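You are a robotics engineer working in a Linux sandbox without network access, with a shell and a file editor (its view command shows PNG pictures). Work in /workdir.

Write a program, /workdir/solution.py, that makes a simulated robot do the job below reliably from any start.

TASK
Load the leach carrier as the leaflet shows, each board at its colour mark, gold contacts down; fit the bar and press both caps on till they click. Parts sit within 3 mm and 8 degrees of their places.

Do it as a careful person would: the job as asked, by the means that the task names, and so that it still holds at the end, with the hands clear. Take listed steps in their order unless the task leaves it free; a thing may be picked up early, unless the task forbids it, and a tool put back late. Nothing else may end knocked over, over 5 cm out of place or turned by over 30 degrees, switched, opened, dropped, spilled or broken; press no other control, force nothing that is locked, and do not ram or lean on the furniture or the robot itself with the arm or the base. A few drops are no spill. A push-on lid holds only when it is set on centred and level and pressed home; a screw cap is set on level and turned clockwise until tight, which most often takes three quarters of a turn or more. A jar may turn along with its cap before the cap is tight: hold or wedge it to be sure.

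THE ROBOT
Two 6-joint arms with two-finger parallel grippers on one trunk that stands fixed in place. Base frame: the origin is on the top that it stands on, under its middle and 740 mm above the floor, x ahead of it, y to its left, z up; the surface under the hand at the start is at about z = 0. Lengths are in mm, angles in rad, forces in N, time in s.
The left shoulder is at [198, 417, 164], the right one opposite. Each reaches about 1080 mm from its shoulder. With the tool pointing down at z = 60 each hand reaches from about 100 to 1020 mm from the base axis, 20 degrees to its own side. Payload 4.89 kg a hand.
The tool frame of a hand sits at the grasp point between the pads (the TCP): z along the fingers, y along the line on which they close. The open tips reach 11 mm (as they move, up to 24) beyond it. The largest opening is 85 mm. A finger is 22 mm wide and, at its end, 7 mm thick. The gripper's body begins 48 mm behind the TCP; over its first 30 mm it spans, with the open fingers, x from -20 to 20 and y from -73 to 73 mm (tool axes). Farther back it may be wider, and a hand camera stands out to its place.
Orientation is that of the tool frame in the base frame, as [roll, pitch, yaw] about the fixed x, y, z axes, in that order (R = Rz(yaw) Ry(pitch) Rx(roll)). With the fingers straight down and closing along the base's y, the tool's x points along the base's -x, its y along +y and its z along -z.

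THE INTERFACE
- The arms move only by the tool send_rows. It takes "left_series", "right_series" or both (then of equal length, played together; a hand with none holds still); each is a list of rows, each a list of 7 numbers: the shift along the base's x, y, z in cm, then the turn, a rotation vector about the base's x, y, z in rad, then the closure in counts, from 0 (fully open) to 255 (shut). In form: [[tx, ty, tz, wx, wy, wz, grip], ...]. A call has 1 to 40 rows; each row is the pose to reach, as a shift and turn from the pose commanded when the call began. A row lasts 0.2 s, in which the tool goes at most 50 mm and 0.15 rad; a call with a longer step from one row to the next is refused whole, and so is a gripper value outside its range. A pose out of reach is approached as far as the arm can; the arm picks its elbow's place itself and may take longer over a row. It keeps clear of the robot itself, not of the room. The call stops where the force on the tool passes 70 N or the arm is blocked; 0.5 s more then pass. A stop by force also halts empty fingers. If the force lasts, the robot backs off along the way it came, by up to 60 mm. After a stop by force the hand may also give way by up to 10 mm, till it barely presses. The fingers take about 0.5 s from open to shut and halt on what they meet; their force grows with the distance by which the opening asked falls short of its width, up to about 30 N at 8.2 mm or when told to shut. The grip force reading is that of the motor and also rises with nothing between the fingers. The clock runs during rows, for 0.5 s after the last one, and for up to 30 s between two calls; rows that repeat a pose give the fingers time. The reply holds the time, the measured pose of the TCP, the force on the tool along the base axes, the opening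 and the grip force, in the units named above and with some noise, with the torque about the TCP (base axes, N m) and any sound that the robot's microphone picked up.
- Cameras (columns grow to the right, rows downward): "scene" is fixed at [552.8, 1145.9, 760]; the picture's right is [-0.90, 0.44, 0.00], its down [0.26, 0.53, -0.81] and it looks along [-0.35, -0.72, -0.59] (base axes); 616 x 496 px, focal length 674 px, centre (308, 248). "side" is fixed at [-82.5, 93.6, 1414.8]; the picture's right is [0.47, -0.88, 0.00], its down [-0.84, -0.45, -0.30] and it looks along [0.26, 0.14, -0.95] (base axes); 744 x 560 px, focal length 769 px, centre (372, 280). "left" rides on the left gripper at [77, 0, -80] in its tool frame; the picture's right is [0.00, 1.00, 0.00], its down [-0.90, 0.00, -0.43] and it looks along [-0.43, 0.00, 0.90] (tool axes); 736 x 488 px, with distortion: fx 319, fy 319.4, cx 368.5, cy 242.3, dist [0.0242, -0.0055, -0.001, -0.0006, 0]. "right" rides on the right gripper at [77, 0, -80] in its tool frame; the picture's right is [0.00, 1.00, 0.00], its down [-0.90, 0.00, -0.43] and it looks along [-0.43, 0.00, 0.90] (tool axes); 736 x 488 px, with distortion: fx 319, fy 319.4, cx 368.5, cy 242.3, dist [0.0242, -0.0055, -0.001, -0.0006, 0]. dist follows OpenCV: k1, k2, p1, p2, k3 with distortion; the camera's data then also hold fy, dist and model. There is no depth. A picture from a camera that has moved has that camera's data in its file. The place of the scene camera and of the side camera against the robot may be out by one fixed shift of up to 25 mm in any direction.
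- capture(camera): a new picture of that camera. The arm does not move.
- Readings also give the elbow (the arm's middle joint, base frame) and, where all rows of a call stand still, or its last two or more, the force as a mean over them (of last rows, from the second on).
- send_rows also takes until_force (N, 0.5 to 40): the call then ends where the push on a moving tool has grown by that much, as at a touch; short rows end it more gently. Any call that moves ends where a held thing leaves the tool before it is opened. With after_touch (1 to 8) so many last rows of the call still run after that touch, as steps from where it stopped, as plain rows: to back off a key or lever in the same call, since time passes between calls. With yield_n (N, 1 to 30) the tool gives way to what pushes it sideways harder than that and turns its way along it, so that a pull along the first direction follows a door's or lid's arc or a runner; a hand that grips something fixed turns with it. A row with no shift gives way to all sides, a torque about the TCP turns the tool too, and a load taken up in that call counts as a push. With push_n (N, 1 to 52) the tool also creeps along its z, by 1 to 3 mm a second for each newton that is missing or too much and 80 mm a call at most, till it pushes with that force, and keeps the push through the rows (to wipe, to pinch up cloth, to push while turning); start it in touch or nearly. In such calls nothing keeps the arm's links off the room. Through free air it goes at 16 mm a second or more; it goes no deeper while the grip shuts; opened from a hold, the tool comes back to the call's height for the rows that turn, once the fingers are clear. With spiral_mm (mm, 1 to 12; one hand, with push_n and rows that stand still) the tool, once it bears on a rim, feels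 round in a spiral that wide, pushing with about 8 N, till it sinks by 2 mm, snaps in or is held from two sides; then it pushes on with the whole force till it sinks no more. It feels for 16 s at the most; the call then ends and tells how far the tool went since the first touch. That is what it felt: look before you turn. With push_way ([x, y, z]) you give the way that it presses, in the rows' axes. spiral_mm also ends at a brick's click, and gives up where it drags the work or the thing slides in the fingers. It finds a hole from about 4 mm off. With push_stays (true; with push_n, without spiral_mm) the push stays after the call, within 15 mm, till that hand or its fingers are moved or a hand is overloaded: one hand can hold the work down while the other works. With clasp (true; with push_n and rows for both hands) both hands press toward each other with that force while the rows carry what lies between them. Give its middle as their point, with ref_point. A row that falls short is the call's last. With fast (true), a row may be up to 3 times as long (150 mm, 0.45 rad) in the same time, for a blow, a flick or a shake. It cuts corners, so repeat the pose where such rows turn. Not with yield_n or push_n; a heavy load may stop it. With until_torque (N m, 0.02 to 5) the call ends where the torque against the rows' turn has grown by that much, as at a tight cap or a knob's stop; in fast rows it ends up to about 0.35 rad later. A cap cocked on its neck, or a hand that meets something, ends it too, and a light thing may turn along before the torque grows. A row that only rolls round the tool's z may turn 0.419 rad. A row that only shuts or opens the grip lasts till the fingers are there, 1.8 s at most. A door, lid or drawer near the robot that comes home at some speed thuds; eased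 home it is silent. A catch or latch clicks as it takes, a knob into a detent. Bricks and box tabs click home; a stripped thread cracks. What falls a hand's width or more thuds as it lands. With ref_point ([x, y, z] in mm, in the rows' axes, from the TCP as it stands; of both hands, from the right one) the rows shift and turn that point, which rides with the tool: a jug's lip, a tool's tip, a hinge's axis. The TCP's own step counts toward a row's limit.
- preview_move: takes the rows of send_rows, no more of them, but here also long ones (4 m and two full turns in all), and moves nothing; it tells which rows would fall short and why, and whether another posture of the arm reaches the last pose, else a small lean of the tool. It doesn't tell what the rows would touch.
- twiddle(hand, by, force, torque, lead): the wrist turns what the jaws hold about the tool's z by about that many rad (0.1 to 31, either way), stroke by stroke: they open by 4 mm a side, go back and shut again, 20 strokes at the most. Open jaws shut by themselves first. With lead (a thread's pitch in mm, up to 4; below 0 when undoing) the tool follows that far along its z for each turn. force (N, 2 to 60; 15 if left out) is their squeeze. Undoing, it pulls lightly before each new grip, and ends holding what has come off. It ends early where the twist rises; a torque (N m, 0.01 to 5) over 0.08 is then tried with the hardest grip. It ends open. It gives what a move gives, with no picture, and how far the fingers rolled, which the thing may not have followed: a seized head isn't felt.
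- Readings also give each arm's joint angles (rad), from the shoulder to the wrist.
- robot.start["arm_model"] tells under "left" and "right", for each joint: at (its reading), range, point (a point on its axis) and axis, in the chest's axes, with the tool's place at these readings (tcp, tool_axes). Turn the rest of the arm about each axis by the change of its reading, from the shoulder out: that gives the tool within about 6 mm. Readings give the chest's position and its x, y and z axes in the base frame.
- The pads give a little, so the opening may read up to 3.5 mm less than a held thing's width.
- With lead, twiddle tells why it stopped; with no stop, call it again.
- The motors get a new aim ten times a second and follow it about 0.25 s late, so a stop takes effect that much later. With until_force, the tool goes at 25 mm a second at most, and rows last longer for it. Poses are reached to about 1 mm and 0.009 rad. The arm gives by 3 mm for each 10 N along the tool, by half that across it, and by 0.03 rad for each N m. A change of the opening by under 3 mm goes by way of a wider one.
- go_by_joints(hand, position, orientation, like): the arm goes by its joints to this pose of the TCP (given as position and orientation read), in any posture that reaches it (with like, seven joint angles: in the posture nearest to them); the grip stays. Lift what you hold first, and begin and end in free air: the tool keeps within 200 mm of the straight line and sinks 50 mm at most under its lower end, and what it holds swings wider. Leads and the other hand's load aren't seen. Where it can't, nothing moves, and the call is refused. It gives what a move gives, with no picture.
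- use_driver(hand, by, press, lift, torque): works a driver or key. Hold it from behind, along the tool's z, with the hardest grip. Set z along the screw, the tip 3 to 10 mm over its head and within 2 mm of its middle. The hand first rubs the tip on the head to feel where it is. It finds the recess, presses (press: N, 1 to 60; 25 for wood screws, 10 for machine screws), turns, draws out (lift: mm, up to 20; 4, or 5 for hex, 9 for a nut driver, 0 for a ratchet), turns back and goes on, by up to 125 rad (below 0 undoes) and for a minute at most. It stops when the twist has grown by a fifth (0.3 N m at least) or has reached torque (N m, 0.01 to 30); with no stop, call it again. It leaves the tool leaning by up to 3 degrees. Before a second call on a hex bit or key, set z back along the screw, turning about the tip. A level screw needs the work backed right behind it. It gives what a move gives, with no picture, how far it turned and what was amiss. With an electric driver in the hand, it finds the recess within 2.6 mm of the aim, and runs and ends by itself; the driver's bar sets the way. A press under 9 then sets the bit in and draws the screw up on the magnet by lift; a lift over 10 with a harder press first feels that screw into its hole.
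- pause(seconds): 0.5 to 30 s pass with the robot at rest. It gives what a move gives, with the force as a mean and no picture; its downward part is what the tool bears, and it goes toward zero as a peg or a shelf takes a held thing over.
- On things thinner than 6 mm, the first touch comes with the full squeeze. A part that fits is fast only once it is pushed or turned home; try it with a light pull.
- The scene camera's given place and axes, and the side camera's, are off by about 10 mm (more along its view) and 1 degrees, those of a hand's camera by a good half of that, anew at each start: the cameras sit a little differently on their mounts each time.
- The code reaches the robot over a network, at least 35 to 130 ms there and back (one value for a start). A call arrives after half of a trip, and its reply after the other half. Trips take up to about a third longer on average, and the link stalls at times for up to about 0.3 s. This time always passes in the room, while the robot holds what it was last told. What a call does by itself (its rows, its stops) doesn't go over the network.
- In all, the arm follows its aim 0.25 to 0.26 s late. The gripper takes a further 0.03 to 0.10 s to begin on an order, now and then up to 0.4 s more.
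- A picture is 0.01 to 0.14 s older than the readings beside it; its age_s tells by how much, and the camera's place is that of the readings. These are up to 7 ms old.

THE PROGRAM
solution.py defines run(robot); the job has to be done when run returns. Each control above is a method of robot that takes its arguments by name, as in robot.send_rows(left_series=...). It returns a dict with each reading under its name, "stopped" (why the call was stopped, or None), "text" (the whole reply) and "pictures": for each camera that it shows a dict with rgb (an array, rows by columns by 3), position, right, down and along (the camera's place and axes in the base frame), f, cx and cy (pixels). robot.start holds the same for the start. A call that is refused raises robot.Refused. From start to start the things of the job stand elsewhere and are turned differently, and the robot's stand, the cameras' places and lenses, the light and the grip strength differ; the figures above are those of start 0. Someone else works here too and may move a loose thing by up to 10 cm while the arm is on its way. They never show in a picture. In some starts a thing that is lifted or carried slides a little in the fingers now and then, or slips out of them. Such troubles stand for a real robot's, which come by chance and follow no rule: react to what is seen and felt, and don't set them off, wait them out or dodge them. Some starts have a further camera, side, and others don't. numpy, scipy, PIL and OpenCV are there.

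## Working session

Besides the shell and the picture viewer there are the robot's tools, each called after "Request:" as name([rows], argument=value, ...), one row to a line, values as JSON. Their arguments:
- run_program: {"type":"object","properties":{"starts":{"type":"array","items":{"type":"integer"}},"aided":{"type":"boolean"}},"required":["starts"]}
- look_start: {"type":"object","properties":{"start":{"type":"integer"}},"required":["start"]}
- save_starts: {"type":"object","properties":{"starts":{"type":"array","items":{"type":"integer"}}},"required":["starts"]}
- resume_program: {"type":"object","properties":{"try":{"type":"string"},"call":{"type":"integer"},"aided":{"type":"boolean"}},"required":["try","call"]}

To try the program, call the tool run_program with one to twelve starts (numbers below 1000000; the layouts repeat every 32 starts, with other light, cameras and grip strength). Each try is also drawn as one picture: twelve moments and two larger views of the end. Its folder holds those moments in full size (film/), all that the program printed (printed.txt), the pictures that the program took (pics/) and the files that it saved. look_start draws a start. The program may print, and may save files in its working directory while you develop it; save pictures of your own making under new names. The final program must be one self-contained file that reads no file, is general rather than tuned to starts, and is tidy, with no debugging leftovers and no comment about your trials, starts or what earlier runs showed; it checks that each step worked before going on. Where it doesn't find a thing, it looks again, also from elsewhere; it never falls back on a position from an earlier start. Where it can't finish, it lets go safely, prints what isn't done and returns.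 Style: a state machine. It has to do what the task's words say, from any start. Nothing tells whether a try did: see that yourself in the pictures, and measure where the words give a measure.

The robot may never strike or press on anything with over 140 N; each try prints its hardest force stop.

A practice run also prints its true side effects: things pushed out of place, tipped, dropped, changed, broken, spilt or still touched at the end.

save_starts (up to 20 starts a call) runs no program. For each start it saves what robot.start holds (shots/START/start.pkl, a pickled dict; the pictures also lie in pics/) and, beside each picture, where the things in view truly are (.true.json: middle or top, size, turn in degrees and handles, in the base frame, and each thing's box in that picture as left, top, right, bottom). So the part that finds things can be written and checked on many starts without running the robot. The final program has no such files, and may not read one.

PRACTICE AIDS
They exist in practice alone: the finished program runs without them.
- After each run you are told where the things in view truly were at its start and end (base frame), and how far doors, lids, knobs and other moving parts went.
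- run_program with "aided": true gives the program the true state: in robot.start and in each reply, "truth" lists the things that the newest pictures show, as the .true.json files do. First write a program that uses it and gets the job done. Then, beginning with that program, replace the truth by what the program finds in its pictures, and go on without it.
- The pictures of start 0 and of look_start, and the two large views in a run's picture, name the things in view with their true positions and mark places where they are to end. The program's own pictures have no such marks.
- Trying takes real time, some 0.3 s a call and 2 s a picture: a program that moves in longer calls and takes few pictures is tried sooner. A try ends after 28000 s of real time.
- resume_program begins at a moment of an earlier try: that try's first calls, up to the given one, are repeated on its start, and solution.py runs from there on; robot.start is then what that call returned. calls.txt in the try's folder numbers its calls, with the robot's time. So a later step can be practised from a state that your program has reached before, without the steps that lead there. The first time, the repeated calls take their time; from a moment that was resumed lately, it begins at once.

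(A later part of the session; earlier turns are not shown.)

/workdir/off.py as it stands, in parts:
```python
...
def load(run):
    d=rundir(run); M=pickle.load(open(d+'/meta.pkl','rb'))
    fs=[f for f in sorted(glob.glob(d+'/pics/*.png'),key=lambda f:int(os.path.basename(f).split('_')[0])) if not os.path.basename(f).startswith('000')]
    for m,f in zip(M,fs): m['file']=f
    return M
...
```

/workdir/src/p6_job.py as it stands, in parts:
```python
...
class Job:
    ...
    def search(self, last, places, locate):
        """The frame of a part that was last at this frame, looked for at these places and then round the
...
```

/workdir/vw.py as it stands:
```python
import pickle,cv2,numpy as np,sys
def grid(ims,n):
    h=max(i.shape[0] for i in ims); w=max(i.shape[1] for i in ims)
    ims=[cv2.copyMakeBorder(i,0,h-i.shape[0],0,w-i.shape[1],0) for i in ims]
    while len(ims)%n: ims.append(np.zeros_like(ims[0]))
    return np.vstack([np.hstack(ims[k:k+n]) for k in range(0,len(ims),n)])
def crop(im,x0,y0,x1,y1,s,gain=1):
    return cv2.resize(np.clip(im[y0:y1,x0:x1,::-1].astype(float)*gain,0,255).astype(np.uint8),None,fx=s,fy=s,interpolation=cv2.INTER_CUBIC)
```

```bash
cd /workdir; sed -n 615,700p runs/047_start139/log.txt | cut -c1-190; sed -n 860,915p runs/047_start139/log.txt | cut -c1-170
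```

```text
  514.9 #366  mv l 11 [217.8, 159.1, 65.3] F [0.1, 0.2, 0.2] [0.01, 0.02, -0.01] gap 2.0 20.2 {'until_force': 3.0}  
  514.9 INHAND blue  [ 0  0 26] 0 z 24.0
  514.9 settled 0 [ 0.94 -0.78  1.2 ] [-0.4  1.  -2.2]
  516.9 #367  mv l 6 [218.0, 159.3, 56.4] F [0.6, -0.1, 0.2] [0.05, -0.01, -0.01] gap 2.0 20.1 {'until_force': 3.0} stopped in row 6 (left hand): the force on the tool changed by as much as 
  516.9 INHAND blue  [ 0  0 26] 0 z 15.0
  516.9 #368 PIC 58 left ['insert_board', 'run']
  516.9 TRUE inse [-0.3  0.1 -3.3] 0
  516.9 in place (69, 1.0) 69
  518.2 #369  mv l 3 [217.9, 159.3, 56.3] F [-0.2, 0.0, 0.1] [0.01, -0.03, -0.03] gap 6.2 0.0   
  518.2 == CHECK_BOARD after call 369
  519.7 #370  mv l 5 [218.4, 160.0, 75.4] F [0.1, 1.2, 0.1] [0.0, 0.01, 0.01] gap 6.2 0.2   
  521.1 #371  mv l 3 [218.4, 159.9, 75.4] F [-0.1, -0.4, -0.9] [0.01, -0.04, -0.04] gap 0.0 20.3   
  521.1 settled 0 [ 0.47 -0.1   0.4 ] [3.6 5.  4.8]
  523.1 #372  mv l 12 [218.5, 160.1, 66.4] F [0.2, 0.1, 0.0] [0.01, -0.02, 0.05] gap 0.0 20.3 {'until_force': 3.0} stopped in row 7 (left hand): the force on the tool changed by as much as w
  523.1 HEIGHT True 4.35 0.0
  523.1 == RESEAT_BOARD after call 372
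  524.7 #373  mv l 5 [222.2, 144.5, 75.2] F [0.7, 0.1, -0.2] [0.02, 0.01, 0.0] gap 0.0 20.9   
  524.7 settled 0 [-0.81  0.02  0.2 ] [-1.6 -5.  -4.2]
  526.6 #374  mv l 12 [222.7, 144.1, 68.2] F [0.7, 0.2, 0.1] [0.02, 0.0, 0.03] gap 0.0 20.1 {'until_force': 3.0} stopped in row 7 (left hand): the force on the tool changed by as much as was
  526.6 HEIGHT True 6.15 0.4
  527.9 #375  mv l 4 [222.5, 144.3, 78.1] F [0.3, 0.0, 0.2] [-0.01, 0.01, -0.02] gap 0.0 20.1   
  529.3 #376  mv l 4 [218.0, 160.2, 75.4] F [-0.4, 0.3, 1.1] [0.0, 0.01, -0.05] gap 12.0 0.1 {'until_force': 6.0}  
  529.3 settled 0 [-0.11 -0.3  -0.45] [-1.6 -3.  -2.2]
  531.6 #377  mv l 9 [218.3, 159.9, 58.3] F [0.1, -0.3, 0.8] [0.01, 0.0, 0.0] gap 12.0 0.1 {'until_force': 6.0}  
  533.0 #378  mv l 3 [218.3, 159.8, 58.4] F [0.7, -0.3, 0.5] [-0.02, -0.01, 0.0] gap 1.8 20.1   
  534.8 #379  mv l 13 [217.5, 162.1, 58.6] F [0.2, -0.9, -0.2] [-0.01, -0.01, -0.01] gap 1.8 20.3 {'until_force': 2.5} stopped in row 6 (left hand): the force on the tool changed by as much 
  534.8 INHAND blue  [ 0  0 32] 6 z 8.0
  535.9 #380  mv l 3 [217.5, 162.1, 58.5] F [0.4, 0.3, 0.4] [0.01, -0.03, 0.04] gap 6.1 0.2   
  535.9 == CHECK_BOARD after call 380
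  537.5 #381  mv l 5 [218.1, 160.4, 75.0] F [0.0, -0.4, -1.0] [0.03, -0.02, -0.02] gap 6.1 0.0   
  538.8 #382  mv l 3 [218.0, 160.5, 75.0] F [0.8, 0.0, -0.4] [0.05, 0.01, 0.02] gap 0.1 20.6   
  540.2 #383  mv l 4 [219.2, 160.1, 75.2] F [0.0, -0.3, -0.2] [0.04, 0.01, 0.02] gap 0.1 20.1   
  540.2 settled 1 [0.25 0.89 0.2 ] [-3.6 -4.  -2.2]
  543.0 #384  mv l 12 [218.6, 159.9, 62.0] F [-0.2, 0.8, 0.8] [-0.04, -0.01, -0.02] gap 0.1 20.2 {'until_force': 3.0} stopped in row 11 (left hand): the force on the tool changed by as much 
  543.0 HEIGHT True -0.04 0.3
  544.5 #385  mv l 5 [219.1, 160.9, 114.8] F [-0.3, 0.0, 0.6] [-0.02, -0.01, 0.0] gap 0.1 20.5   
  544.5 == CHOOSE_BOARD after call 385
  544.5 PLAN left blue [ 181. -144.] -> -20.0 -35.9 cost 0.2 grasp [0. 0. 8.] -0.0
  544.5 == PICK_BOARD after call 387
  547.5 #389  mv l 11 [181.3, -145.0, 104.8] F [-1.0, -0.2, 0.1] [-0.02, 0.01, 0.05] gap 29.8 0.0   
  547.5 #390 PIC 59 left ['pick_board', 'run']
  547.5 TRUE pick [-1.4  0.1  0. ] 0
  547.5 top edge 1.0 [-0.4 -0.4]
  547.5 top end 2.0
  549.7 #391  mv l 8 [178.4, -142.9, 67.7] F [0.1, -0.7, -0.3] [0.01, -0.03, -0.01] gap 6.1 0.1 {'until_force': 6.0}  
  549.7 settled 0 [-0.73 -0.14  0.7 ] [ 3.6 -0.   5.4]
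  552.5 #392  mv l 11 [178.2, -143.0, 45.9] F [-0.2, 0.6, 0.7] [0.03, -0.02, 0.02] gap 6.1 0.0 {'until_force': 6.0}  
  553.8 #393  mv l 3 [178.3, -143.0, 46.0] F [1.3, 0.5, -0.2] [0.02, -0.01, 0.01] gap 2.0 20.0   
  555.4 #394  mv l 5 [178.1, -143.1, 115.2] F [0.6, 0.7, 0.7] [-0.02, 0.03, 0.02] gap 2.0 19.5   
  555.4 INHAND blue  [-4  0 22] 0 z 77.0
  555.4 == INSERT_BOARD after call 394
  558.2 #396  mv l 11 [152.5, 144.7, 105.6] F [-0.3, -0.1, -0.5] [-0.01, -0.02, 0.02] gap 2.0 19.9   
  558.2 INHAND blue  [-5  0 23] 0 z 68.0
  558.2 #397 PIC 60 left ['insert_board', 'run']
  558.2 TRUE inse [-4.1 -0.3  0.4] 0
  558.2 fit [226.75 125.43] -166.15 [('rail', 70, 1.0), ('red end', 15, 1.0), ('green end', 20, 1.0), ('slot', 48, 0.87)]
  558.2 profile 49 50 48 51 49 48 49 50 52 51 53 61 32  9  8  5  4  4  5  6  5  3
  558.2 end shift -4.5
  560.5 #399  mv l 8 [335.2, 190.0, 105.6] F [-0.1, -0.4, -0.9] [0.0, -0.01, -0.01] gap 2.0 20.0   
  560.5 INHAND blue  [-4  0 23] 0 z 68.0
  560.5 #400 PIC 61 left ['insert_board', 'run']
  560.5 TRUE inse [-3.3  0.2  0.4] 0
  560.5 fit [226.35 124.73] -166.11 [('rail', 68, 1.0), ('red end', 0, 0.0), ('green end', 7, 0.5), ('slot', 58, 1.0)]
  560.5 profile 69 71 72 71 72 71 71 71 72 72 74 79 51 11  3  1  2  2  2  2  3  4
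  560.5 end shift -4.2
  562.4 #402  mv l 6 [235.3, 169.3, 106.3] F [0.2, 0.3, 0.2] [0.01, 0.0, -0.01] gap 2.0 20.4   
  562.4 INHAND blue  [-4  0 22] 0 z 69.0
  565.2 #403  mv l 11 [235.6, 169.0, 66.2] F [-0.3, 0.7, -0.7] [0.02, 0.01, 0.0] gap 2.0 20.7 {'until_force': 3.0}  
  565.2 INHAND blue  [-5  0 22] 0 z 28.0
  565.2 settled 0 [ 0.13 -0.35  2.2 ] [-1.6  0.   3.2]
  566.9 #404  mv l 6 [235.5, 169.1, 54.7] F [-0.5, 0.5, -0.7] [0.03, -0.01, 0.04] gap 2.0 19.9 {'until_force': 3.0}  
  566.9 INHAND blue  [-4 -1 23] 0 z 17.0
  566.9 settled 0 [ 0.01 -0.43  0.7 ] [-1.6  0.   3.2]
  566.9 #405 PIC 62 left ['insert_board', 'run']
  566.9 TRUE inse [0.9 0.5 0.3] 0
  566.9 in place (64, 1.0) 64
  568.2 #406  mv l 3 [235.4, 169.1, 54.7] F [0.3, 0.8, 0.3] [0.02, 0.0, 0.0] gap 6.4 0.1   
  568.2 == CHECK_BOARD after call 406
  569.7 #407  mv l 5 [237.0, 164.3, 73.7] F [-0.6, -0.8, 0.2] [-0.01, -0.04, -0.02] gap 6.4 0.1   
  571.1 #408  mv l 3 [237.0, 164.3, 73.7] F [0.8, 0.0, -0.5] [-0.03, -0.01, 0.02] gap 0.1 18.9   
  571.1 settled 0 [-0.08 -0.16 -1.3 ] [-0.4 -5.  -5.8]
  573.9 #409  mv l 11 [236.5, 163.9, 61.9] F [0.1, -0.3, 0.6] [0.0, 0.03, 0.02] gap 0.1 19.4 {'until_force': 3.0} stopped in row 11 (left hand): the force on the tool changed by as much as w
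  573.9 HEIGHT True -0.15 -0.7
  575.4 #410  mv l 5 [236.5, 164.4, 114.6] F [-0.4, -0.3, -0.4] [0.01, 0.01, 0.01] gap 0.1 19.0   
  575.4 == CHOOSE_BOARD after call 410
  575.4 PLAN left red [326. 397.] -> 80.0 0.0 cost 0.1 grasp [0. 0. 8.] -0.0
  695.7 #499  mv l 5 [460.3, 96.8, 135.3] F [-0.6, 0.4, -0.2] [0.01, 0.02, -0.03] gap 0.2 19.9  stopped in row 5 (left hand): the held thing left the tool; the commanded 
  695.7 INHAND grey  [  0  12 111] 0 z 0.0
  695.7 TROUBLE PICK_BAR Dropped('a part slipped out of the fingers')
  695.7 == FIND_BAR after call 499
  697.5 #501  mv l 6 [459.9, 74.0, 146.3] F [-0.1, -0.6, 0.0] [-0.03, -0.05, 0.02] gap 85.4 0.0   
  697.5 #502 PIC 75 left ['views', 'views_around']
  701.8 #504  mv l 18 [439.7, 96.0, 149.9] F [-0.8, 0.2, 0.3] [-0.01, -0.03, -0.03] gap 85.4 0.2   
  701.8 #505 PIC 76 left ['views', 'views_around']
  707.5 #507  mv l 25 [479.5, 105.7, 149.4] F [0.0, -0.7, -0.2] [-0.01, -0.04, 0.0] gap 85.4 0.0   
  707.5 #508 PIC 77 left ['views', 'views_around']
  707.5 fallen bar [471.3  96.9   0.2] [ -1.3   0.1 -88.8] [0.66 0.61 0.34]
  707.5 == PICK_BAR after call 508
  732.9 #511  mv l 13 [472.1, 136.4, 124.1] F [-0.6, 0.4, 0.0] [0.0, 0.01, 0.02] gap 85.4 0.0   
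  732.9 #512 PIC 78 left ['pick_bar', 'run']
  732.9 hole match 0.84 [469.3 223.8   8. ]
  732.9 hole match 0.87 [474.4 -32.1   8. ]
  732.9 bar [472.07  96.01] -88.87 256.0 (64, 1.0) 0.09
  736.2 #513  mv l 13 [471.4, 96.0, 77.6] F [-0.6, 0.7, -0.3] [0.0, -0.04, 0.02] gap 28.1 0.0 {'until_force': 6.0}  
  737.5 #514  mv l 4 [472.5, 96.1, 76.7] F [-0.4, 0.9, -0.5] [0.0, -0.04, 0.01] gap 28.1 0.0   
  737.5 settled 1 [-0.08  0.34 -0.3 ] [ 3.6 -0.   2.5]
  740.5 #515  mv l 12 [473.0, 95.7, 53.8] F [-0.4, -0.1, 0.3] [0.01, -0.01, 0.01] gap 28.1 0.0 {'until_force': 6.0}  
  741.9 #516  mv l 3 [472.9, 95.7, 53.9] F [-0.8, -0.3, 0.5] [-0.01, 0.04, 0.02] gap 14.0 25.6   
  743.4 #517  mv l 5 [472.4, 96.1, 136.5] F [0.1, -0.3, -1.7] [-0.01, -0.01, 0.02] gap 14.0 25.8   
  743.4 INHAND grey  [ 1  0 30] 0 z 83.0
  745.2 #519  mv l 6 [369.4, 95.5, 135.6] F [0.9, 0.2, -1.2] [0.0, 0.01, 0.02] gap 14.0 25.1   
  745.2 INHAND grey  [ 1  0 30] 0 z 82.0
  745.2 == FIT_BAR after call 519
  749.2 #522  mv l 17 [184.3, 115.2, 147.7] F [0.6, 0.2, -1.5] [0.03, -0.01, 0.0] gap 14.0 25.4   
  749.2 INHAND grey  [ 0  0 30] 0 z 94.0
  749.2 #523 PIC 79 left ['fit_bar', 'run']
  749.2 fit [226.76 124.96] -166.21 [('rail', 57, 1.0), ('red end', 23, 0.85), ('green end', 0, 0.0), ('slot', 0, 0.0)]
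  750.9 #524  mv l 5 [226.9, 124.8, 148.2] F [-0.9, -0.2, -0.9] [0.04, -0.02, 0.02] gap 14.0 25.6   
  750.9 INHAND grey  [ 1  0 29] 0 z 94.0
  752.3 #525  mv l 4 [226.7, 125.0, 133.4] F [0.3, -0.3, -1.0] [-0.02, 0.01, 0.01] gap 14.0 25.8   
  752.3 INHAND grey  [ 1  0 29] 0 z 79.0
  753.6 #526  mv l 4 [226.7, 124.9, 121.6] F [-0.3, -0.1, -1.1] [0.01, -0.01, 0.0] gap 14.0 25.7   
  753.6 INHAND grey  [ 1  0 30] 0 z 67.0
  753.6 settled 1 [-0.18  0.05 -0.3 ] [-1.6  4.  -6. ]
  758.7 #527  mv l 21 [227.7, 125.0, 93.5] F [-0.2, -0.2, -1.0] [0.01, 0.01, -0.03] gap 14.0 25.8 {'until_force': 5.0} stopped in row 21 (left hand): the force on the too
  758.7 INHAND grey  [ 1  0 29] 0 z 40.0
  758.7 LOWERED 1.2 [ 0.62 -0.03  0.6 ] False
  758.7 #528 PIC 80 left ['fit_bar', 'run']
  758.7 in place (33, 0.9705882352941176) 34
  760.1 #529  mv l 3 [227.7, 125.0, 93.4] F [0.1, 0.6, -0.3] [0.02, 0.01, -0.02] gap 27.8 0.1   
  760.1 == CHECK_BAR after call 529
  761.7 #531  mv l 5 [226.9, 124.6, 124.1] F [0.0, -1.1, 0.0] [-0.02, 0.0, 0.0] gap 27.8 0.2   
  763.1 #532  mv l 3 [226.8, 124.6, 124.1] F [0.0, 0.8, 0.1] [0.0, 0.04, 0.0] gap 0.2 20.5   
  763.1 settled 0 [-0.   -0.44  0.1 ] [3.6 2.  1. ]
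  765.9 #533  mv l 12 [226.9, 124.5, 111.2] F [-0.4, 0.9, 1.3] [0.03, 0.0, 0.01] gap 0.2 20.2 {'until_force': 3.0} stopped in row 11 (left hand): the force on the tool ch
  765.9 HEIGHT True 0.2 -0.6
  767.2 #534  mv l 4 [227.2, 124.5, 134.6] F [-0.1, 0.3, 0.9] [-0.05, 0.05, -0.03] gap 0.2 19.9   
  767.2 == SEEK_CAP after call 534
  771.0 #536  mv l 16 [148.7, 180.5, 639.6] F [-0.1, -0.4, -1.0] [0.01, 0.01, 0.01] gap 85.3 0.0   
  771.0 #537 PIC 81 left ['views', 'overviews']
  771.0 cap? [482. 397.   0.] 1.34 1.0 0.94
  771.0 cap? [508. 242.   0.] 1.33 1.0 0.96
```

View /workdir/runs/047_start139/film.png

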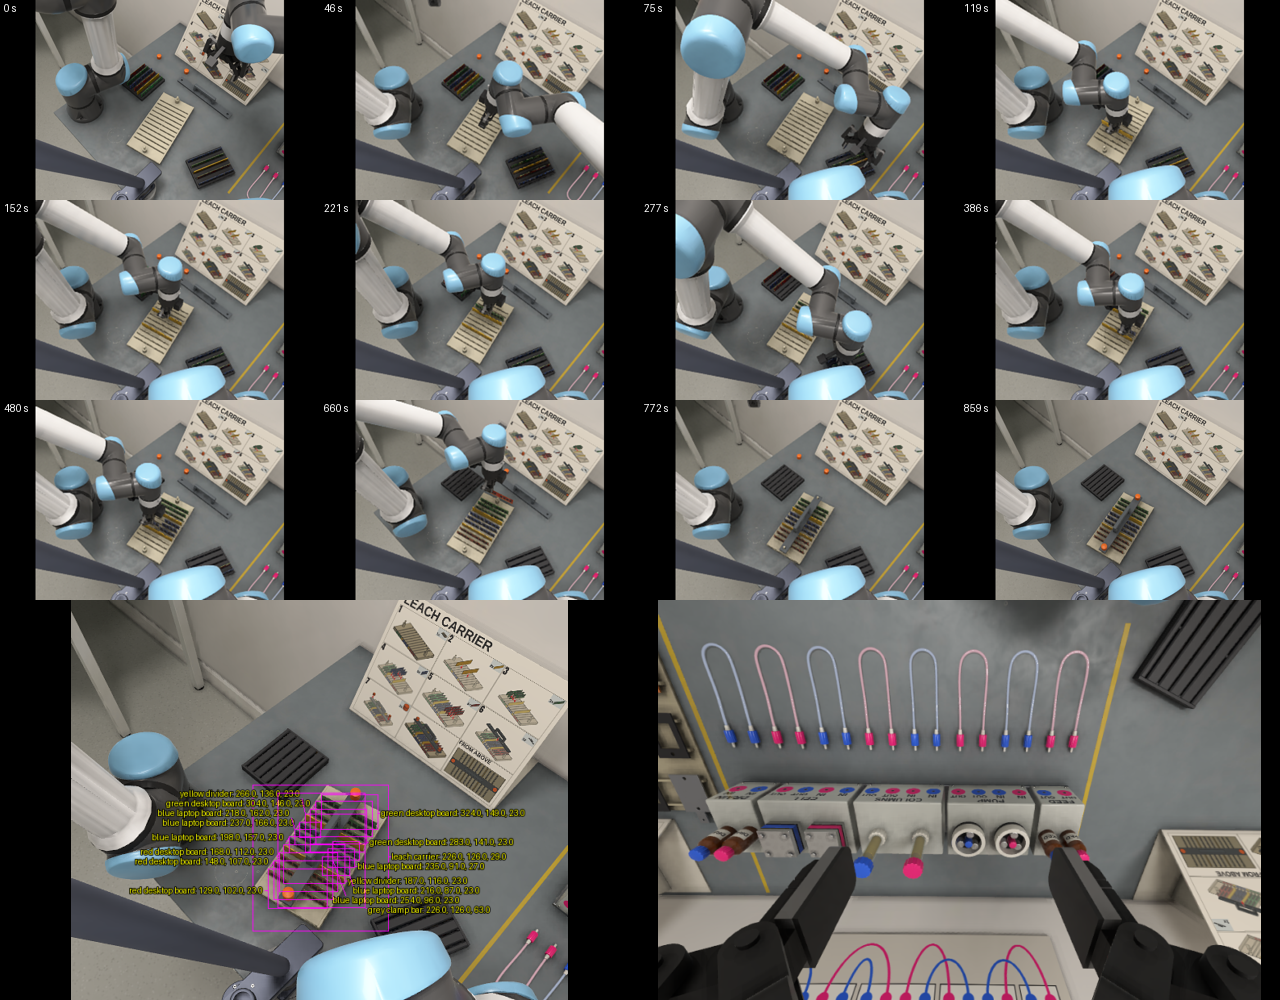

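```bash
cd /workdir; cat off.py | head -40; python3 - <<'E'
import pickle
M=pickle.load(open('runs/047_start139/meta.pkl','rb'))
print(type(M),len(M)); m=M[50]; print(m.keys())
for k,m in enumerate(M):
    for t in m.get('truth') or []:
        p=t.get('middle') or t.get('position')
        if 'blue' in t['name'] and abs(p[0]-235)<8 and abs(p[1]-91)<15: print(k,m.get('clock'),{a:b for a,b in t.items() if a not in('box',)})
E
sed -n 452,500p runs/047_start139/log.txt | cut -c1-180
```

```text
import glob,pickle,json,time,sys,os,re
from PIL import Image
def trace_log(*a): print('   ',*a)
for f in sorted(glob.glob('/workdir/src/p*.py')): exec(compile(open(f).read(),f,'exec'))
from vw import grid,crop
np.set_printoptions(precision=3,suppress=True,linewidth=170,legacy='1.25')
def rundir(run):
    run=str(run).split(":"); return glob.glob(f"/workdir/runs/{int(run[0]):03d}_start{run[1] if len(run)>1 else chr(42)}")[0]
def load(run):
    d=rundir(run); M=pickle.load(open(d+'/meta.pkl','rb'))
    fs=[f for f in sorted(glob.glob(d+'/pics/*.png'),key=lambda f:int(os.path.basename(f).split('_')[0])) if not os.path.basename(f).startswith('000')]
    for m,f in zip(M,fs): m['file']=f
    return M
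def view_of(m,mount='own'):
    p=dict(m['pic']); p['rgb']=np.array(Image.open(m['file']).convert('RGB'))
    return View(p,m['tool'] if 'tool' in m else old_tool(p),m['gap'],m['mount'] if isinstance(mount,str) else mount,m.get('gains',1.0))
import io
class _U(pickle.Unpickler):
    def persistent_load(s,k): return {'robot':lambda:None,'cls':lambda:globals()[k[1]],'state':lambda:State[k[1]] if k[1] in State.__members__ else None,'pic':lambda:None}[k[0]]()
def job_at(run,call=None):
    ck=pickle.load(open(rundir(run)+'/ck.pkl','rb')); k=max(c for c in ck if call is None or c<=call)
    return _U(io.BytesIO(ck[k])).load()[0]

def old_tool(p):
    n=pose(*p['position']); n[:3,:3]=Rotation.from_matrix(np.stack([p[k] for k in ("right","down","along")],1)).as_matrix(); return n@inverse(CAMERA_ON_TOOL)
<class 'list'> 89
dict_keys(['k', 'call', 'by', 'hand', 'gap', 'mount', 'gains', 'tool', 'truth', 'pic'])
  396.8 PLAN left blue [291. 352.] -> 0.0 35.9 cost 1.3 grasp [-5.  0.  8.] 0.2
  396.8 == PICK_BOARD after call 277
  400.7 #279  mv l 16 [295.2, 353.5, 105.0] F [-0.4, -0.2, 0.4] [0.03, -0.02, 0.0] gap 30.0 0.0   
  400.7 #280 PIC 47 left ['pick_board', 'run']
  400.7 TRUE pick [4.3 1.  0. ] 0
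  400.7 top edge 0.9583333333333334 [0. 0.]
  400.7 top end 5.75
  403.0 #281  mv l 8 [290.2, 350.8, 67.2] F [-0.8, 1.1, -0.1] [0.0, 0.02, 0.0] gap 5.8 0.1 {'until_force': 6.0}  
  404.3 #282  mv l 4 [290.6, 351.8, 66.1] F [0.6, -0.2, 0.1] [-0.04, -0.03, -0.01] gap 5.8 0.0   
  404.3 settled 1 [ 0.29 -0.18 -0.41] [-4.5 -2.  -0.8]
  407.1 #283  mv l 11 [290.9, 352.3, 46.3] F [-0.1, 0.5, -0.3] [-0.01, 0.02, 0.02] gap 5.8 0.0 {'until_force': 6.0}  
  408.4 #284  mv l 3 [291.0, 351.9, 46.0] F [0.5, -2.4, 2.8] [-0.07, 0.01, 0.03] gap 1.9 19.6   
  410.0 #285  mv l 5 [290.7, 353.3, 114.7] F [-0.6, 0.8, -0.1] [0.0, 0.0, 0.0] gap 1.9 20.0   
  410.0 INHAND blue  [-1  0 23] 0 z 76.0
  410.0 == INSERT_BOARD after call 285
  413.4 #287  mv l 14 [247.1, 87.5, 105.7] F [0.5, 0.0, 0.0] [0.0, -0.03, 0.01] gap 1.9 20.3   
  413.4 INHAND blue  [-1  0 23] 0 z 68.0
  413.4 #288 PIC 48 left ['insert_board', 'run']
  413.4 TRUE inse [-1.7  0.1  0.3] 0
  413.4 fit [226.89 125.23] -166.18 [('rail', 102, 1.0), ('red end', 28, 1.0), ('green end', 28, 1.0), ('slot', 135, 0.82)]
  413.4 profile 53 62 64 64 56 47 53 65 67 67 69 67 38  8  5  4  3  3  3  2  2  3
  413.4 end shift -1.5
  414.9 #290  mv l 4 [237.2, 86.6, 105.5] F [-0.7, -0.1, -0.4] [0.02, 0.0, -0.02] gap 1.9 20.1   
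  414.9 INHAND blue  [-1  0 23] 0 z 68.0
  417.6 #291  mv l 11 [236.2, 86.3, 65.6] F [-0.3, -0.1, -0.2] [-0.02, -0.01, 0.05] gap 1.9 20.5 {'until_force': 3.0}  
  417.6 INHAND blue  [-1  0 23] 0 z 28.0
  417.6 settled 0 [ 0.16 -0.13  1.59] [-3.5  1.  -2.4]
  419.4 #292  mv l 6 [236.3, 86.1, 55.0] F [0.1, -0.6, -0.1] [0.01, -0.01, 0.01] gap 1.9 19.8 {'until_force': 3.0}  
  419.4 INHAND blue  [-1  0 23] 0 z 17.0
  420.8 #293  mv l 4 [236.1, 86.0, 53.9] F [0.1, 0.2, -0.3] [-0.03, -0.01, -0.01] gap 1.9 19.9   
  420.8 INHAND blue  [-1  0 23] 0 z 16.0
  422.1 #294  mv l 4 [237.0, 86.9, 54.0] F [-0.2, 0.6, 0.3] [-0.02, 0.01, -0.01] gap 1.9 20.1   
  422.1 INHAND blue  [ 0  0 23] 0 z 16.0
  422.1 settled 2 [-0.31  0.79 -0.  ] [-3.5 -1.  -2.4]
  422.1 #295 PIC 49 left ['insert_board', 'run']
  422.1 TRUE inse [0.2 0.1 0. ] 0
  422.1 in place (10, 1.0) 10
  423.3 #296  mv l 3 [237.1, 86.9, 53.9] F [-0.2, -0.5, 0.5] [0.03, -0.02, 0.0] gap 5.5 0.1   
  423.3 == CHECK_BOARD after call 296
  424.9 #297  mv l 5 [236.0, 85.5, 76.4] F [-0.2, -0.9, -0.3] [-0.02, 0.01, 0.01] gap 5.5 0.1   
  426.2 #298  mv l 3 [236.0, 85.5, 76.4] F [0.3, 0.3, -0.2] [0.03, 0.01, 0.0] gap 0.0 20.4   
  427.6 #299  mv l 4 [236.6, 85.7, 77.6] F [-0.5, -0.2, 0.1] [0.0, 0.02, 0.0] gap 0.0 20.9   
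  427.6 settled 1 [ 0.17 -0.11  0.87] [ 3.5  6.  -2.8]
  430.4 #300  mv l 12 [236.7, 85.5, 63.1] F [-0.7, -0.5, 1.1] [0.01, 0.0, 0.0] gap 0.0 15.9 {'until_force': 3.0} stopped in row 11 (left hand): the force on the tool changed by as 
  430.4 HEIGHT True -0.57 -0.1
  431.9 #301  mv l 5 [236.5, 85.6, 115.2] F [-0.1, 0.1, 0.3] [0.03, -0.02, 0.01] gap 0.0 15.8   
  431.9 == CHOOSE_BOARD after call 301
  431.9 PLAN left blue [281. -93.] -> -20.0 35.9 cost 0.1 grasp [0. 0. 8.] -0.0
  431.9 == PICK_BOARD after call 303Traceback (most recent call last):
  File "<stdin>", line 7, in <module>
TypeError: 'NoneType' object is not subscriptable
```

```bash
cd /workdir; python3 - <<'E'
import pickle
M=pickle.load(open('runs/047_start139/meta.pkl','rb'))
print(M[50]['truth'][3])
for k,m in enumerate(M):
    for t in m.get('truth') or []:
        p=next(v for kk,v in t.items() if kk in('middle','top','at','middle_mm'))
        if 'blue' in t['name'] and abs(p[0]-235)<8 and abs(p[1]-91)<15: print(k,m.get('call'),{a:b for a,b in t.items() if a not in('box','name')})
E
```

```text
{'name': 'green desktop board', 'centre': [324.0, 148.0, 23.0], 'size': [133.0, 2.0, 30.0], 'yaw': -76.0, 'tilt': 0, 'foot_top_z': [8.0, 38.0]}Traceback (most recent call last):
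  File "<stdin>", line 6, in <module>
StopIteration
```

```bash
cd /workdir; python3 - <<'E'
import pickle
M=pickle.load(open('runs/047_start139/meta.pkl','rb'))
for k,m in enumerate(M):
    for t in m.get('truth') or []:
        p=t.get('centre')
        if p and 'blue' in t['name'] and abs(p[0]-235)<8 and abs(p[1]-91)<15: print(k,m.get('call'),{a:b for a,b in t.items() if a not in('box','name','size')})
E
```

```text
49 295 {'centre': [236.0, 91.0, 31.0], 'yaw': -76.0, 'tilt': 0, 'foot_top_z': [16.0, 46.0]}
50 306 {'centre': [236.0, 91.0, 27.0], 'yaw': -76.0, 'tilt': 9, 'foot_top_z': [8.0, 47.0]}
51 313 {'centre': [236.0, 91.0, 27.0], 'yaw': -76.0, 'tilt': 9, 'foot_top_z': [8.0, 47.0]}
52 319 {'centre': [236.0, 91.0, 27.0], 'yaw': -76.0, 'tilt': 9, 'foot_top_z': [8.0, 47.0]}
53 329 {'centre': [235.0, 91.0, 27.0], 'yaw': -77.0, 'tilt': 8, 'foot_top_z': [8.0, 47.0]}
54 336 {'centre': [235.0, 91.0, 27.0], 'yaw': -77.0, 'tilt': 8, 'foot_top_z': [8.0, 47.0]}
55 345 {'centre': [235.0, 91.0, 27.0], 'yaw': -77.0, 'tilt': 8, 'foot_top_z': [8.0, 47.0]}
56 355 {'centre': [235.0, 91.0, 27.0], 'yaw': -77.0, 'tilt': 8, 'foot_top_z': [8.0, 47.0]}
57 363 {'centre': [235.0, 91.0, 27.0], 'yaw': -77.0, 'tilt': 8, 'foot_top_z': [8.0, 47.0]}
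58 368 {'centre': [235.0, 91.0, 27.0], 'yaw': -77.0, 'tilt': 8, 'foot_top_z': [8.0, 47.0]}
59 390 {'centre': [235.0, 91.0, 27.0], 'yaw': -77.0, 'tilt': 8, 'foot_top_z': [8.0, 47.0]}
60 397 {'centre': [235.0, 91.0, 27.0], 'yaw': -77.0, 'tilt': 8, 'foot_top_z': [8.0, 47.0]}
61 400 {'centre': [235.0, 91.0, 27.0], 'yaw': -77.0, 'tilt': 8, 'foot_top_z': [8.0, 47.0]}
62 405 {'centre': [235.0, 91.0, 27.0], 'yaw': -77.0, 'tilt': 8, 'foot_top_z': [8.0, 47.0]}
63 415 {'centre': [235.0, 91.0, 27.0], 'yaw': -77.0, 'tilt': 8, 'foot_top_z': [8.0, 47.0]}
64 423 {'centre': [235.0, 91.0, 27.0], 'yaw': -77.0, 'tilt': 8, 'foot_top_z': [8.0, 47.0]}
65 431 {'centre': [235.0, 91.0, 27.0], 'yaw': -77.0, 'tilt': 8, 'foot_top_z': [8.0, 47.0]}
66 441 {'centre': [235.0, 91.0, 27.0], 'yaw': -77.0, 'tilt': 8, 'foot_top_z': [8.0, 47.0]}
67 448 {'centre': [235.0, 91.0, 27.0], 'yaw': -77.0, 'tilt': 8, 'foot_top_z': [8.0, 47.0]}
68 456 {'centre': [235.0, 91.0, 27.0], 'yaw': -77.0, 'tilt': 8, 'foot_top_z': [8.0, 47.0]}
69 466 {'centre': [235.0, 91.0, 27.0], 'yaw': -77.0, 'tilt': 8, 'foot_top_z': [8.0, 47.0]}
70 473 {'centre': [235.0, 91.0, 27.0], 'yaw': -77.0, 'tilt': 8, 'foot_top_z': [8.0, 47.0]}
71 476 {'centre': [235.0, 91.0, 27.0], 'yaw': -77.0, 'tilt': 8, 'foot_top_z': [8.0, 47.0]}
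72 482 {'centre': [235.0, 91.0, 27.0], 'yaw': -77.0, 'tilt': 8, 'foot_top_z': [8.0, 47.0]}
73 490 {'centre': [235.0, 91.0, 27.0], 'yaw': -77.0, 'tilt': 8, 'foot_top_z': [8.0, 47.0]}
74 494 {'centre': [235.0, 91.0, 27.0], 'yaw': -77.0, 'tilt': 8, 'foot_top_z': [8.0, 47.0]}
75 502 {'centre': [235.0, 91.0, 27.0], 'yaw': -77.0, 'tilt': 8, 'foot_top_z': [8.0, 47.0]}
76 505 {'centre': [235.0, 91.0, 27.0], 'yaw': -77.0, 'tilt': 8, 'foot_top_z': [8.0, 47.0]}
77 508 {'centre': [235.0, 91.0, 27.0], 'yaw': -77.0, 'tilt': 8, 'foot_top_z': [8.0, 47.0]}
78 512 {'centre': [235.0, 91.0, 27.0], 'yaw': -77.0, 'tilt': 8, 'foot_top_z': [8.0, 47.0]}
79 523 {'centre': [235.0, 91.0, 27.0], 'yaw': -77.0, 'tilt': 8, 'foot_top_z': [8.0, 47.0]}
80 528 {'centre': [235.0, 91.0, 27.0], 'yaw': -77.0, 'tilt': 8, 'foot_top_z': [8.0, 47.0]}
81 537 {'centre': [235.0, 91.0, 27.0], 'yaw': -77.0, 'tilt': 8, 'foot_top_z': [8.0, 47.0]}
82 540 {'centre': [235.0, 91.0, 27.0], 'yaw': -77.0, 'tilt': 8, 'foot_top_z': [8.0, 47.0]}
83 544 {'centre': [235.0, 91.0, 27.0], 'yaw': -77.0, 'tilt': 8, 'foot_top_z': [8.0, 47.0]}
84 553 {'centre': [235.0, 91.0, 27.0], 'yaw': -77.0, 'tilt': 8, 'foot_top_z': [8.0, 47.0]}
85 566 {'centre': [235.0, 91.0, 27.0], 'yaw': -77.0, 'tilt': 8, 'foot_top_z': [8.0, 47.0]}
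86 569 {'centre': [235.0, 91.0, 27.0], 'yaw': -77.0, 'tilt': 8, 'foot_top_z': [8.0, 47.0]}
87 573 {'centre': [235.0, 91.0, 27.0], 'yaw': -77.0, 'tilt': 8, 'foot_top_z': [8.0, 47.0]}
88 581 {'centre': [235.0, 91.0, 27.0], 'yaw': -77.0, 'tilt': 8, 'foot_top_z': [8.0, 47.0]}
```

```bash
cd /workdir; sed -n 294,303p runs/047_start139/calls.txt | cut -c1-400; grep -n "def lowest_tip" -A6 src/*.py; grep -n "def tip_reach" -A6 src/*.py; sed -n 1,120p src/p3_parts.py | grep -n "=" | head -70; cat > /tmp/ff.py <<'E'
import glob,re,numpy as np
rows=[]
for f in sorted(glob.glob('/workdir/runs/*/log.txt')):
    L=open(f).read().splitlines(); tilt=0
    for i,l in enumerate(L):
        if ' PLAN ' in l:
            try: tilt=float(l.split()[-1])
            except: pass
        if ' HEIGHT True' in l:
            m=re.search(r'gap (\S+) (\S+)',L[i-1])
            if m: rows.append((f.split('/')[3],l.split()[0],abs(tilt),float(m[1]),float(m[2]),float(l.split()[3])))
print(len(rows))
for t in (0,0.2,0.34):
    r=[x for x in rows if abs(x[2]-t)<0.03 and abs(x[5])<1.5]
    if r: print(t,len(r),'ff',np.percentile([x[4] for x in r],[0,1,10,50,90,100]),'h',np.percentile([x[5] for x in r],[0,1,10,50,90,100]))
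print([x for x in rows if x[4]<17.5][:40])
E
python3 /tmp/ff.py
```

```text
294 422.1 s send_rows
295 422.1 s capture
296 423.3 s send_rows
297 424.9 s send_rows
298 426.2 s send_rows
299 427.6 s send_rows
300 430.4 s send_rows
301 431.9 s send_rows
302 432.0 s preview_move
303 432.1 s preview_move
src/p1_geometry.py:156:def lowest_tip(tool):
src/p1_geometry.py-157-    """The level of the lowest corner of the shut fingertips."""
src/p1_geometry.py-158-    return apply(tool, np.add(FINGERTIPS, [(-11, 0, 0), (11, 0, 0)]))[:, 2].min()
src/p1_geometry.py-159-
src/p1_geometry.py-160-
src/p1_geometry.py-161-@dataclass(eq=False)
src/p1_geometry.py-162-class Berth:
src/p1_geometry.py:148:def tip_reach(gap):
src/p1_geometry.py-149-    """How far the fingertips stand beyond the TCP at this opening."""
src/p1_geometry.py-150-    return 24.0 - 13.0 * (max(gap, 0.0) / FULL_GAP) ** 2.5
src/p1_geometry.py-151-
src/p1_geometry.py-152-
src/p1_geometry.py-153-FINGERTIPS = (0.0, 0.0, tip_reach(0.0))
src/p1_geometry.py-154-
8:    red, green, blue = np.moveaxis(rgb, -1, 0)
9:    excess = {"yellow": np.minimum(red, 1.6 * green - 0.3 * red) - 2 * blue,
23:    places, ys = np.linspace(-0.9, 0.9, 24), np.arange(-reach - 5, reach + 5, 0.2)
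24:    points = apply(frame, lattice(places * length / 2, ys, [0.0])).reshape(len(places), len(ys), 3)
25:    rgb, seen = view.sample(points), view.shows(points)
26:    level = np.where(seen, rgb.max(2), np.nan)
27:    side = 1 if apply(inverse(frame), view.eye)[1] < 0 else -1
28:    rise, fall = (np.nan_to_num(level - np.roll(level, s * 7, 1)) for s in (side, -side))
29:    plain = (rise > 6 + 0.12 * level) & (chroma(rgb) > 3 + 0.1 * level)
30:    plain &= (fall > 0.25 * level) | (chroma(rgb) - np.roll(chroma(rgb), -side * 8, 1) > 9)
31:    merit = np.where(plain, np.sqrt(np.maximum(rise + 0.5 * np.maximum(fall, 0), 0)), 0)
32:    middles, slopes = np.meshgrid(np.arange(-reach, reach + 0.1, 0.2), np.arange(-0.6 * reach, 0.6 * reach + 0.1, 0.2))
33:    lines = middles.reshape(-1, 1) + slopes.reshape(-1, 1) * places
34:    rows, columns = np.arange(len(places)), np.clip(np.round((lines - ys[0]) / 0.2).astype(int), 0, len(ys) - 1)
35:    best = np.argmax(merit[rows, columns].sum(1) - 0.5 * np.abs(slopes.ravel()))
36:    visible = seen[rows, columns[best]]
37:    share = plain[rows, columns[best]][visible].mean() if visible.sum() >= 6 else None
41:def shows_board(view, berth, reach=3.0):
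43:    share, _ = trace_top_edge(view, berth.frame, berth.length, reach)
49:    share, ends = trace_top_edge(view, board.frame, board.length, 5.0)
53:    frame = board.frame @ pose(y=ends.mean(), yaw=(ends[1] - ends[0]) / board.length)
54:    side = np.sign(apply(inverse(frame), view.eye)[0])
55:    xs = np.arange(-18.0, 14.0, 0.25)
56:    points = apply(frame, lattice(side * (board.length / 2 + xs), [-0.4, 0.0, 0.4], [0.0])).reshape(len(xs), 3, 3)
57:    rgb = view.sample(points)
58:    level = np.convolve((chroma(rgb) * rgb.max(2)).max(1), np.ones(5) / 5, "same")
59:    end = xs[np.argmax((level < 0.3 * np.median(level[:20])) & (xs > xs[20]))]
61:    return frame @ pose(x=side * end) if view.shows(points, 2.0).all() and abs(end) < 12 else frame
67:        expected = [berth for berth in rack.berths if berth.filled and berth.x == x]
68:        shares = [trace_top_edge(view, b.frame, b.length, 3.0)[0] for b in expected or [Berth(rack, x, 0.0, "green")]]
69:        shares = [share for share in shares if share is not None]
78:    top = TopView(view, TRAY_TOP + 8, step=3.0)
79:    top.valid &= ~carrier.covers(top.points, 5.0)
80:    colourful = (sum(tints(top.rgb).values()) > 4) & top.valid
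81:    allowed = cv2.blur(colourful.astype(np.float32), (30, 30)) > 0.03
82:    middles = []
84:        score, frame = top.best_box(top.darkness(), (2.7 * RACK_PITCH, TRAY_HALF_WIDTH), allowed)
88:        allowed &= ~Tray(frame, 6).covers(top.points, 45.0)
92:def spot_rack(view, rack, point, radius, others=()):
95:    half = 115
96:    top, body = (TopView(view, z, around(point, radius + half), 1.0) for z in (BOARD_TOP, TRAY_TOP))
98:        layer.valid &= ~tray.covers(layer.points)
99:    level = top.rgb.max(2)
100:    thin = cv2.morphologyEx(level, cv2.MORPH_TOPHAT, np.ones((4, 4), np.uint8))
101:    lines = (np.clip((thin - 6) / 25, 0, 1) * (chroma(top.rgb) > 3 + 0.08 * level) * top.valid).astype(np.float32)
102:    dark = (np.clip(2 * body.darkness(), 0, 1) * body.valid).astype(np.float32)
103:    places = lattice(np.arange(-half, half), np.arange(-half, half), [0.0]).reshape(2 * half, 2 * half, 3)
106:        turned = Tray(pose(yaw=yaw), rack.slots)
107:        inside = turned.covers(places)
108:        rim = turned.covers(places, 10.0) & ~inside
109:        box = 2 * (inside / inside.sum() - rim / rim.sum()).astype(np.float32)
110:        pattern = np.zeros((2 * half, 2 * half), np.uint8)
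112:            ends = apply(pose(half, half, 0, yaw), [(berth.x, berth.y + s * berth.length / 2, 0) for s in (-1, 1)])
114:        pattern = (pattern / max(pattern.sum(), 1)).astype(np.float32)
115:        pattern = 4 * cv2.GaussianBlur(pattern, (0, 0), 1.0) - 4 * cv2.GaussianBlur(pattern, (0, 0), 6.0)
116:        scores = cv2.matchTemplate(lines, pattern, cv2.TM_CCORR) + cv2.matchTemplate(dark, box, cv2.TM_CCORR)
117:        _, score, _, (column, row) = cv2.minMaxLoc(scores)
120:    _, yaw, _ = max(map(attempt, heading(rack.frame) + np.radians(np.arange(-90, 90, 2.0))), key=itemgetter(0))Traceback (most recent call last):
  File "/tmp/ff.py", line 11, in <module>
    if m: rows.append((f.split('/')[3],l.split()[0],abs(tilt),float(m[1]),float(m[2]),float(l.split()[3])))
                                                                          ~~~~~^^^^^^
ValueError: could not convert string to float: "{'until_force':"
```

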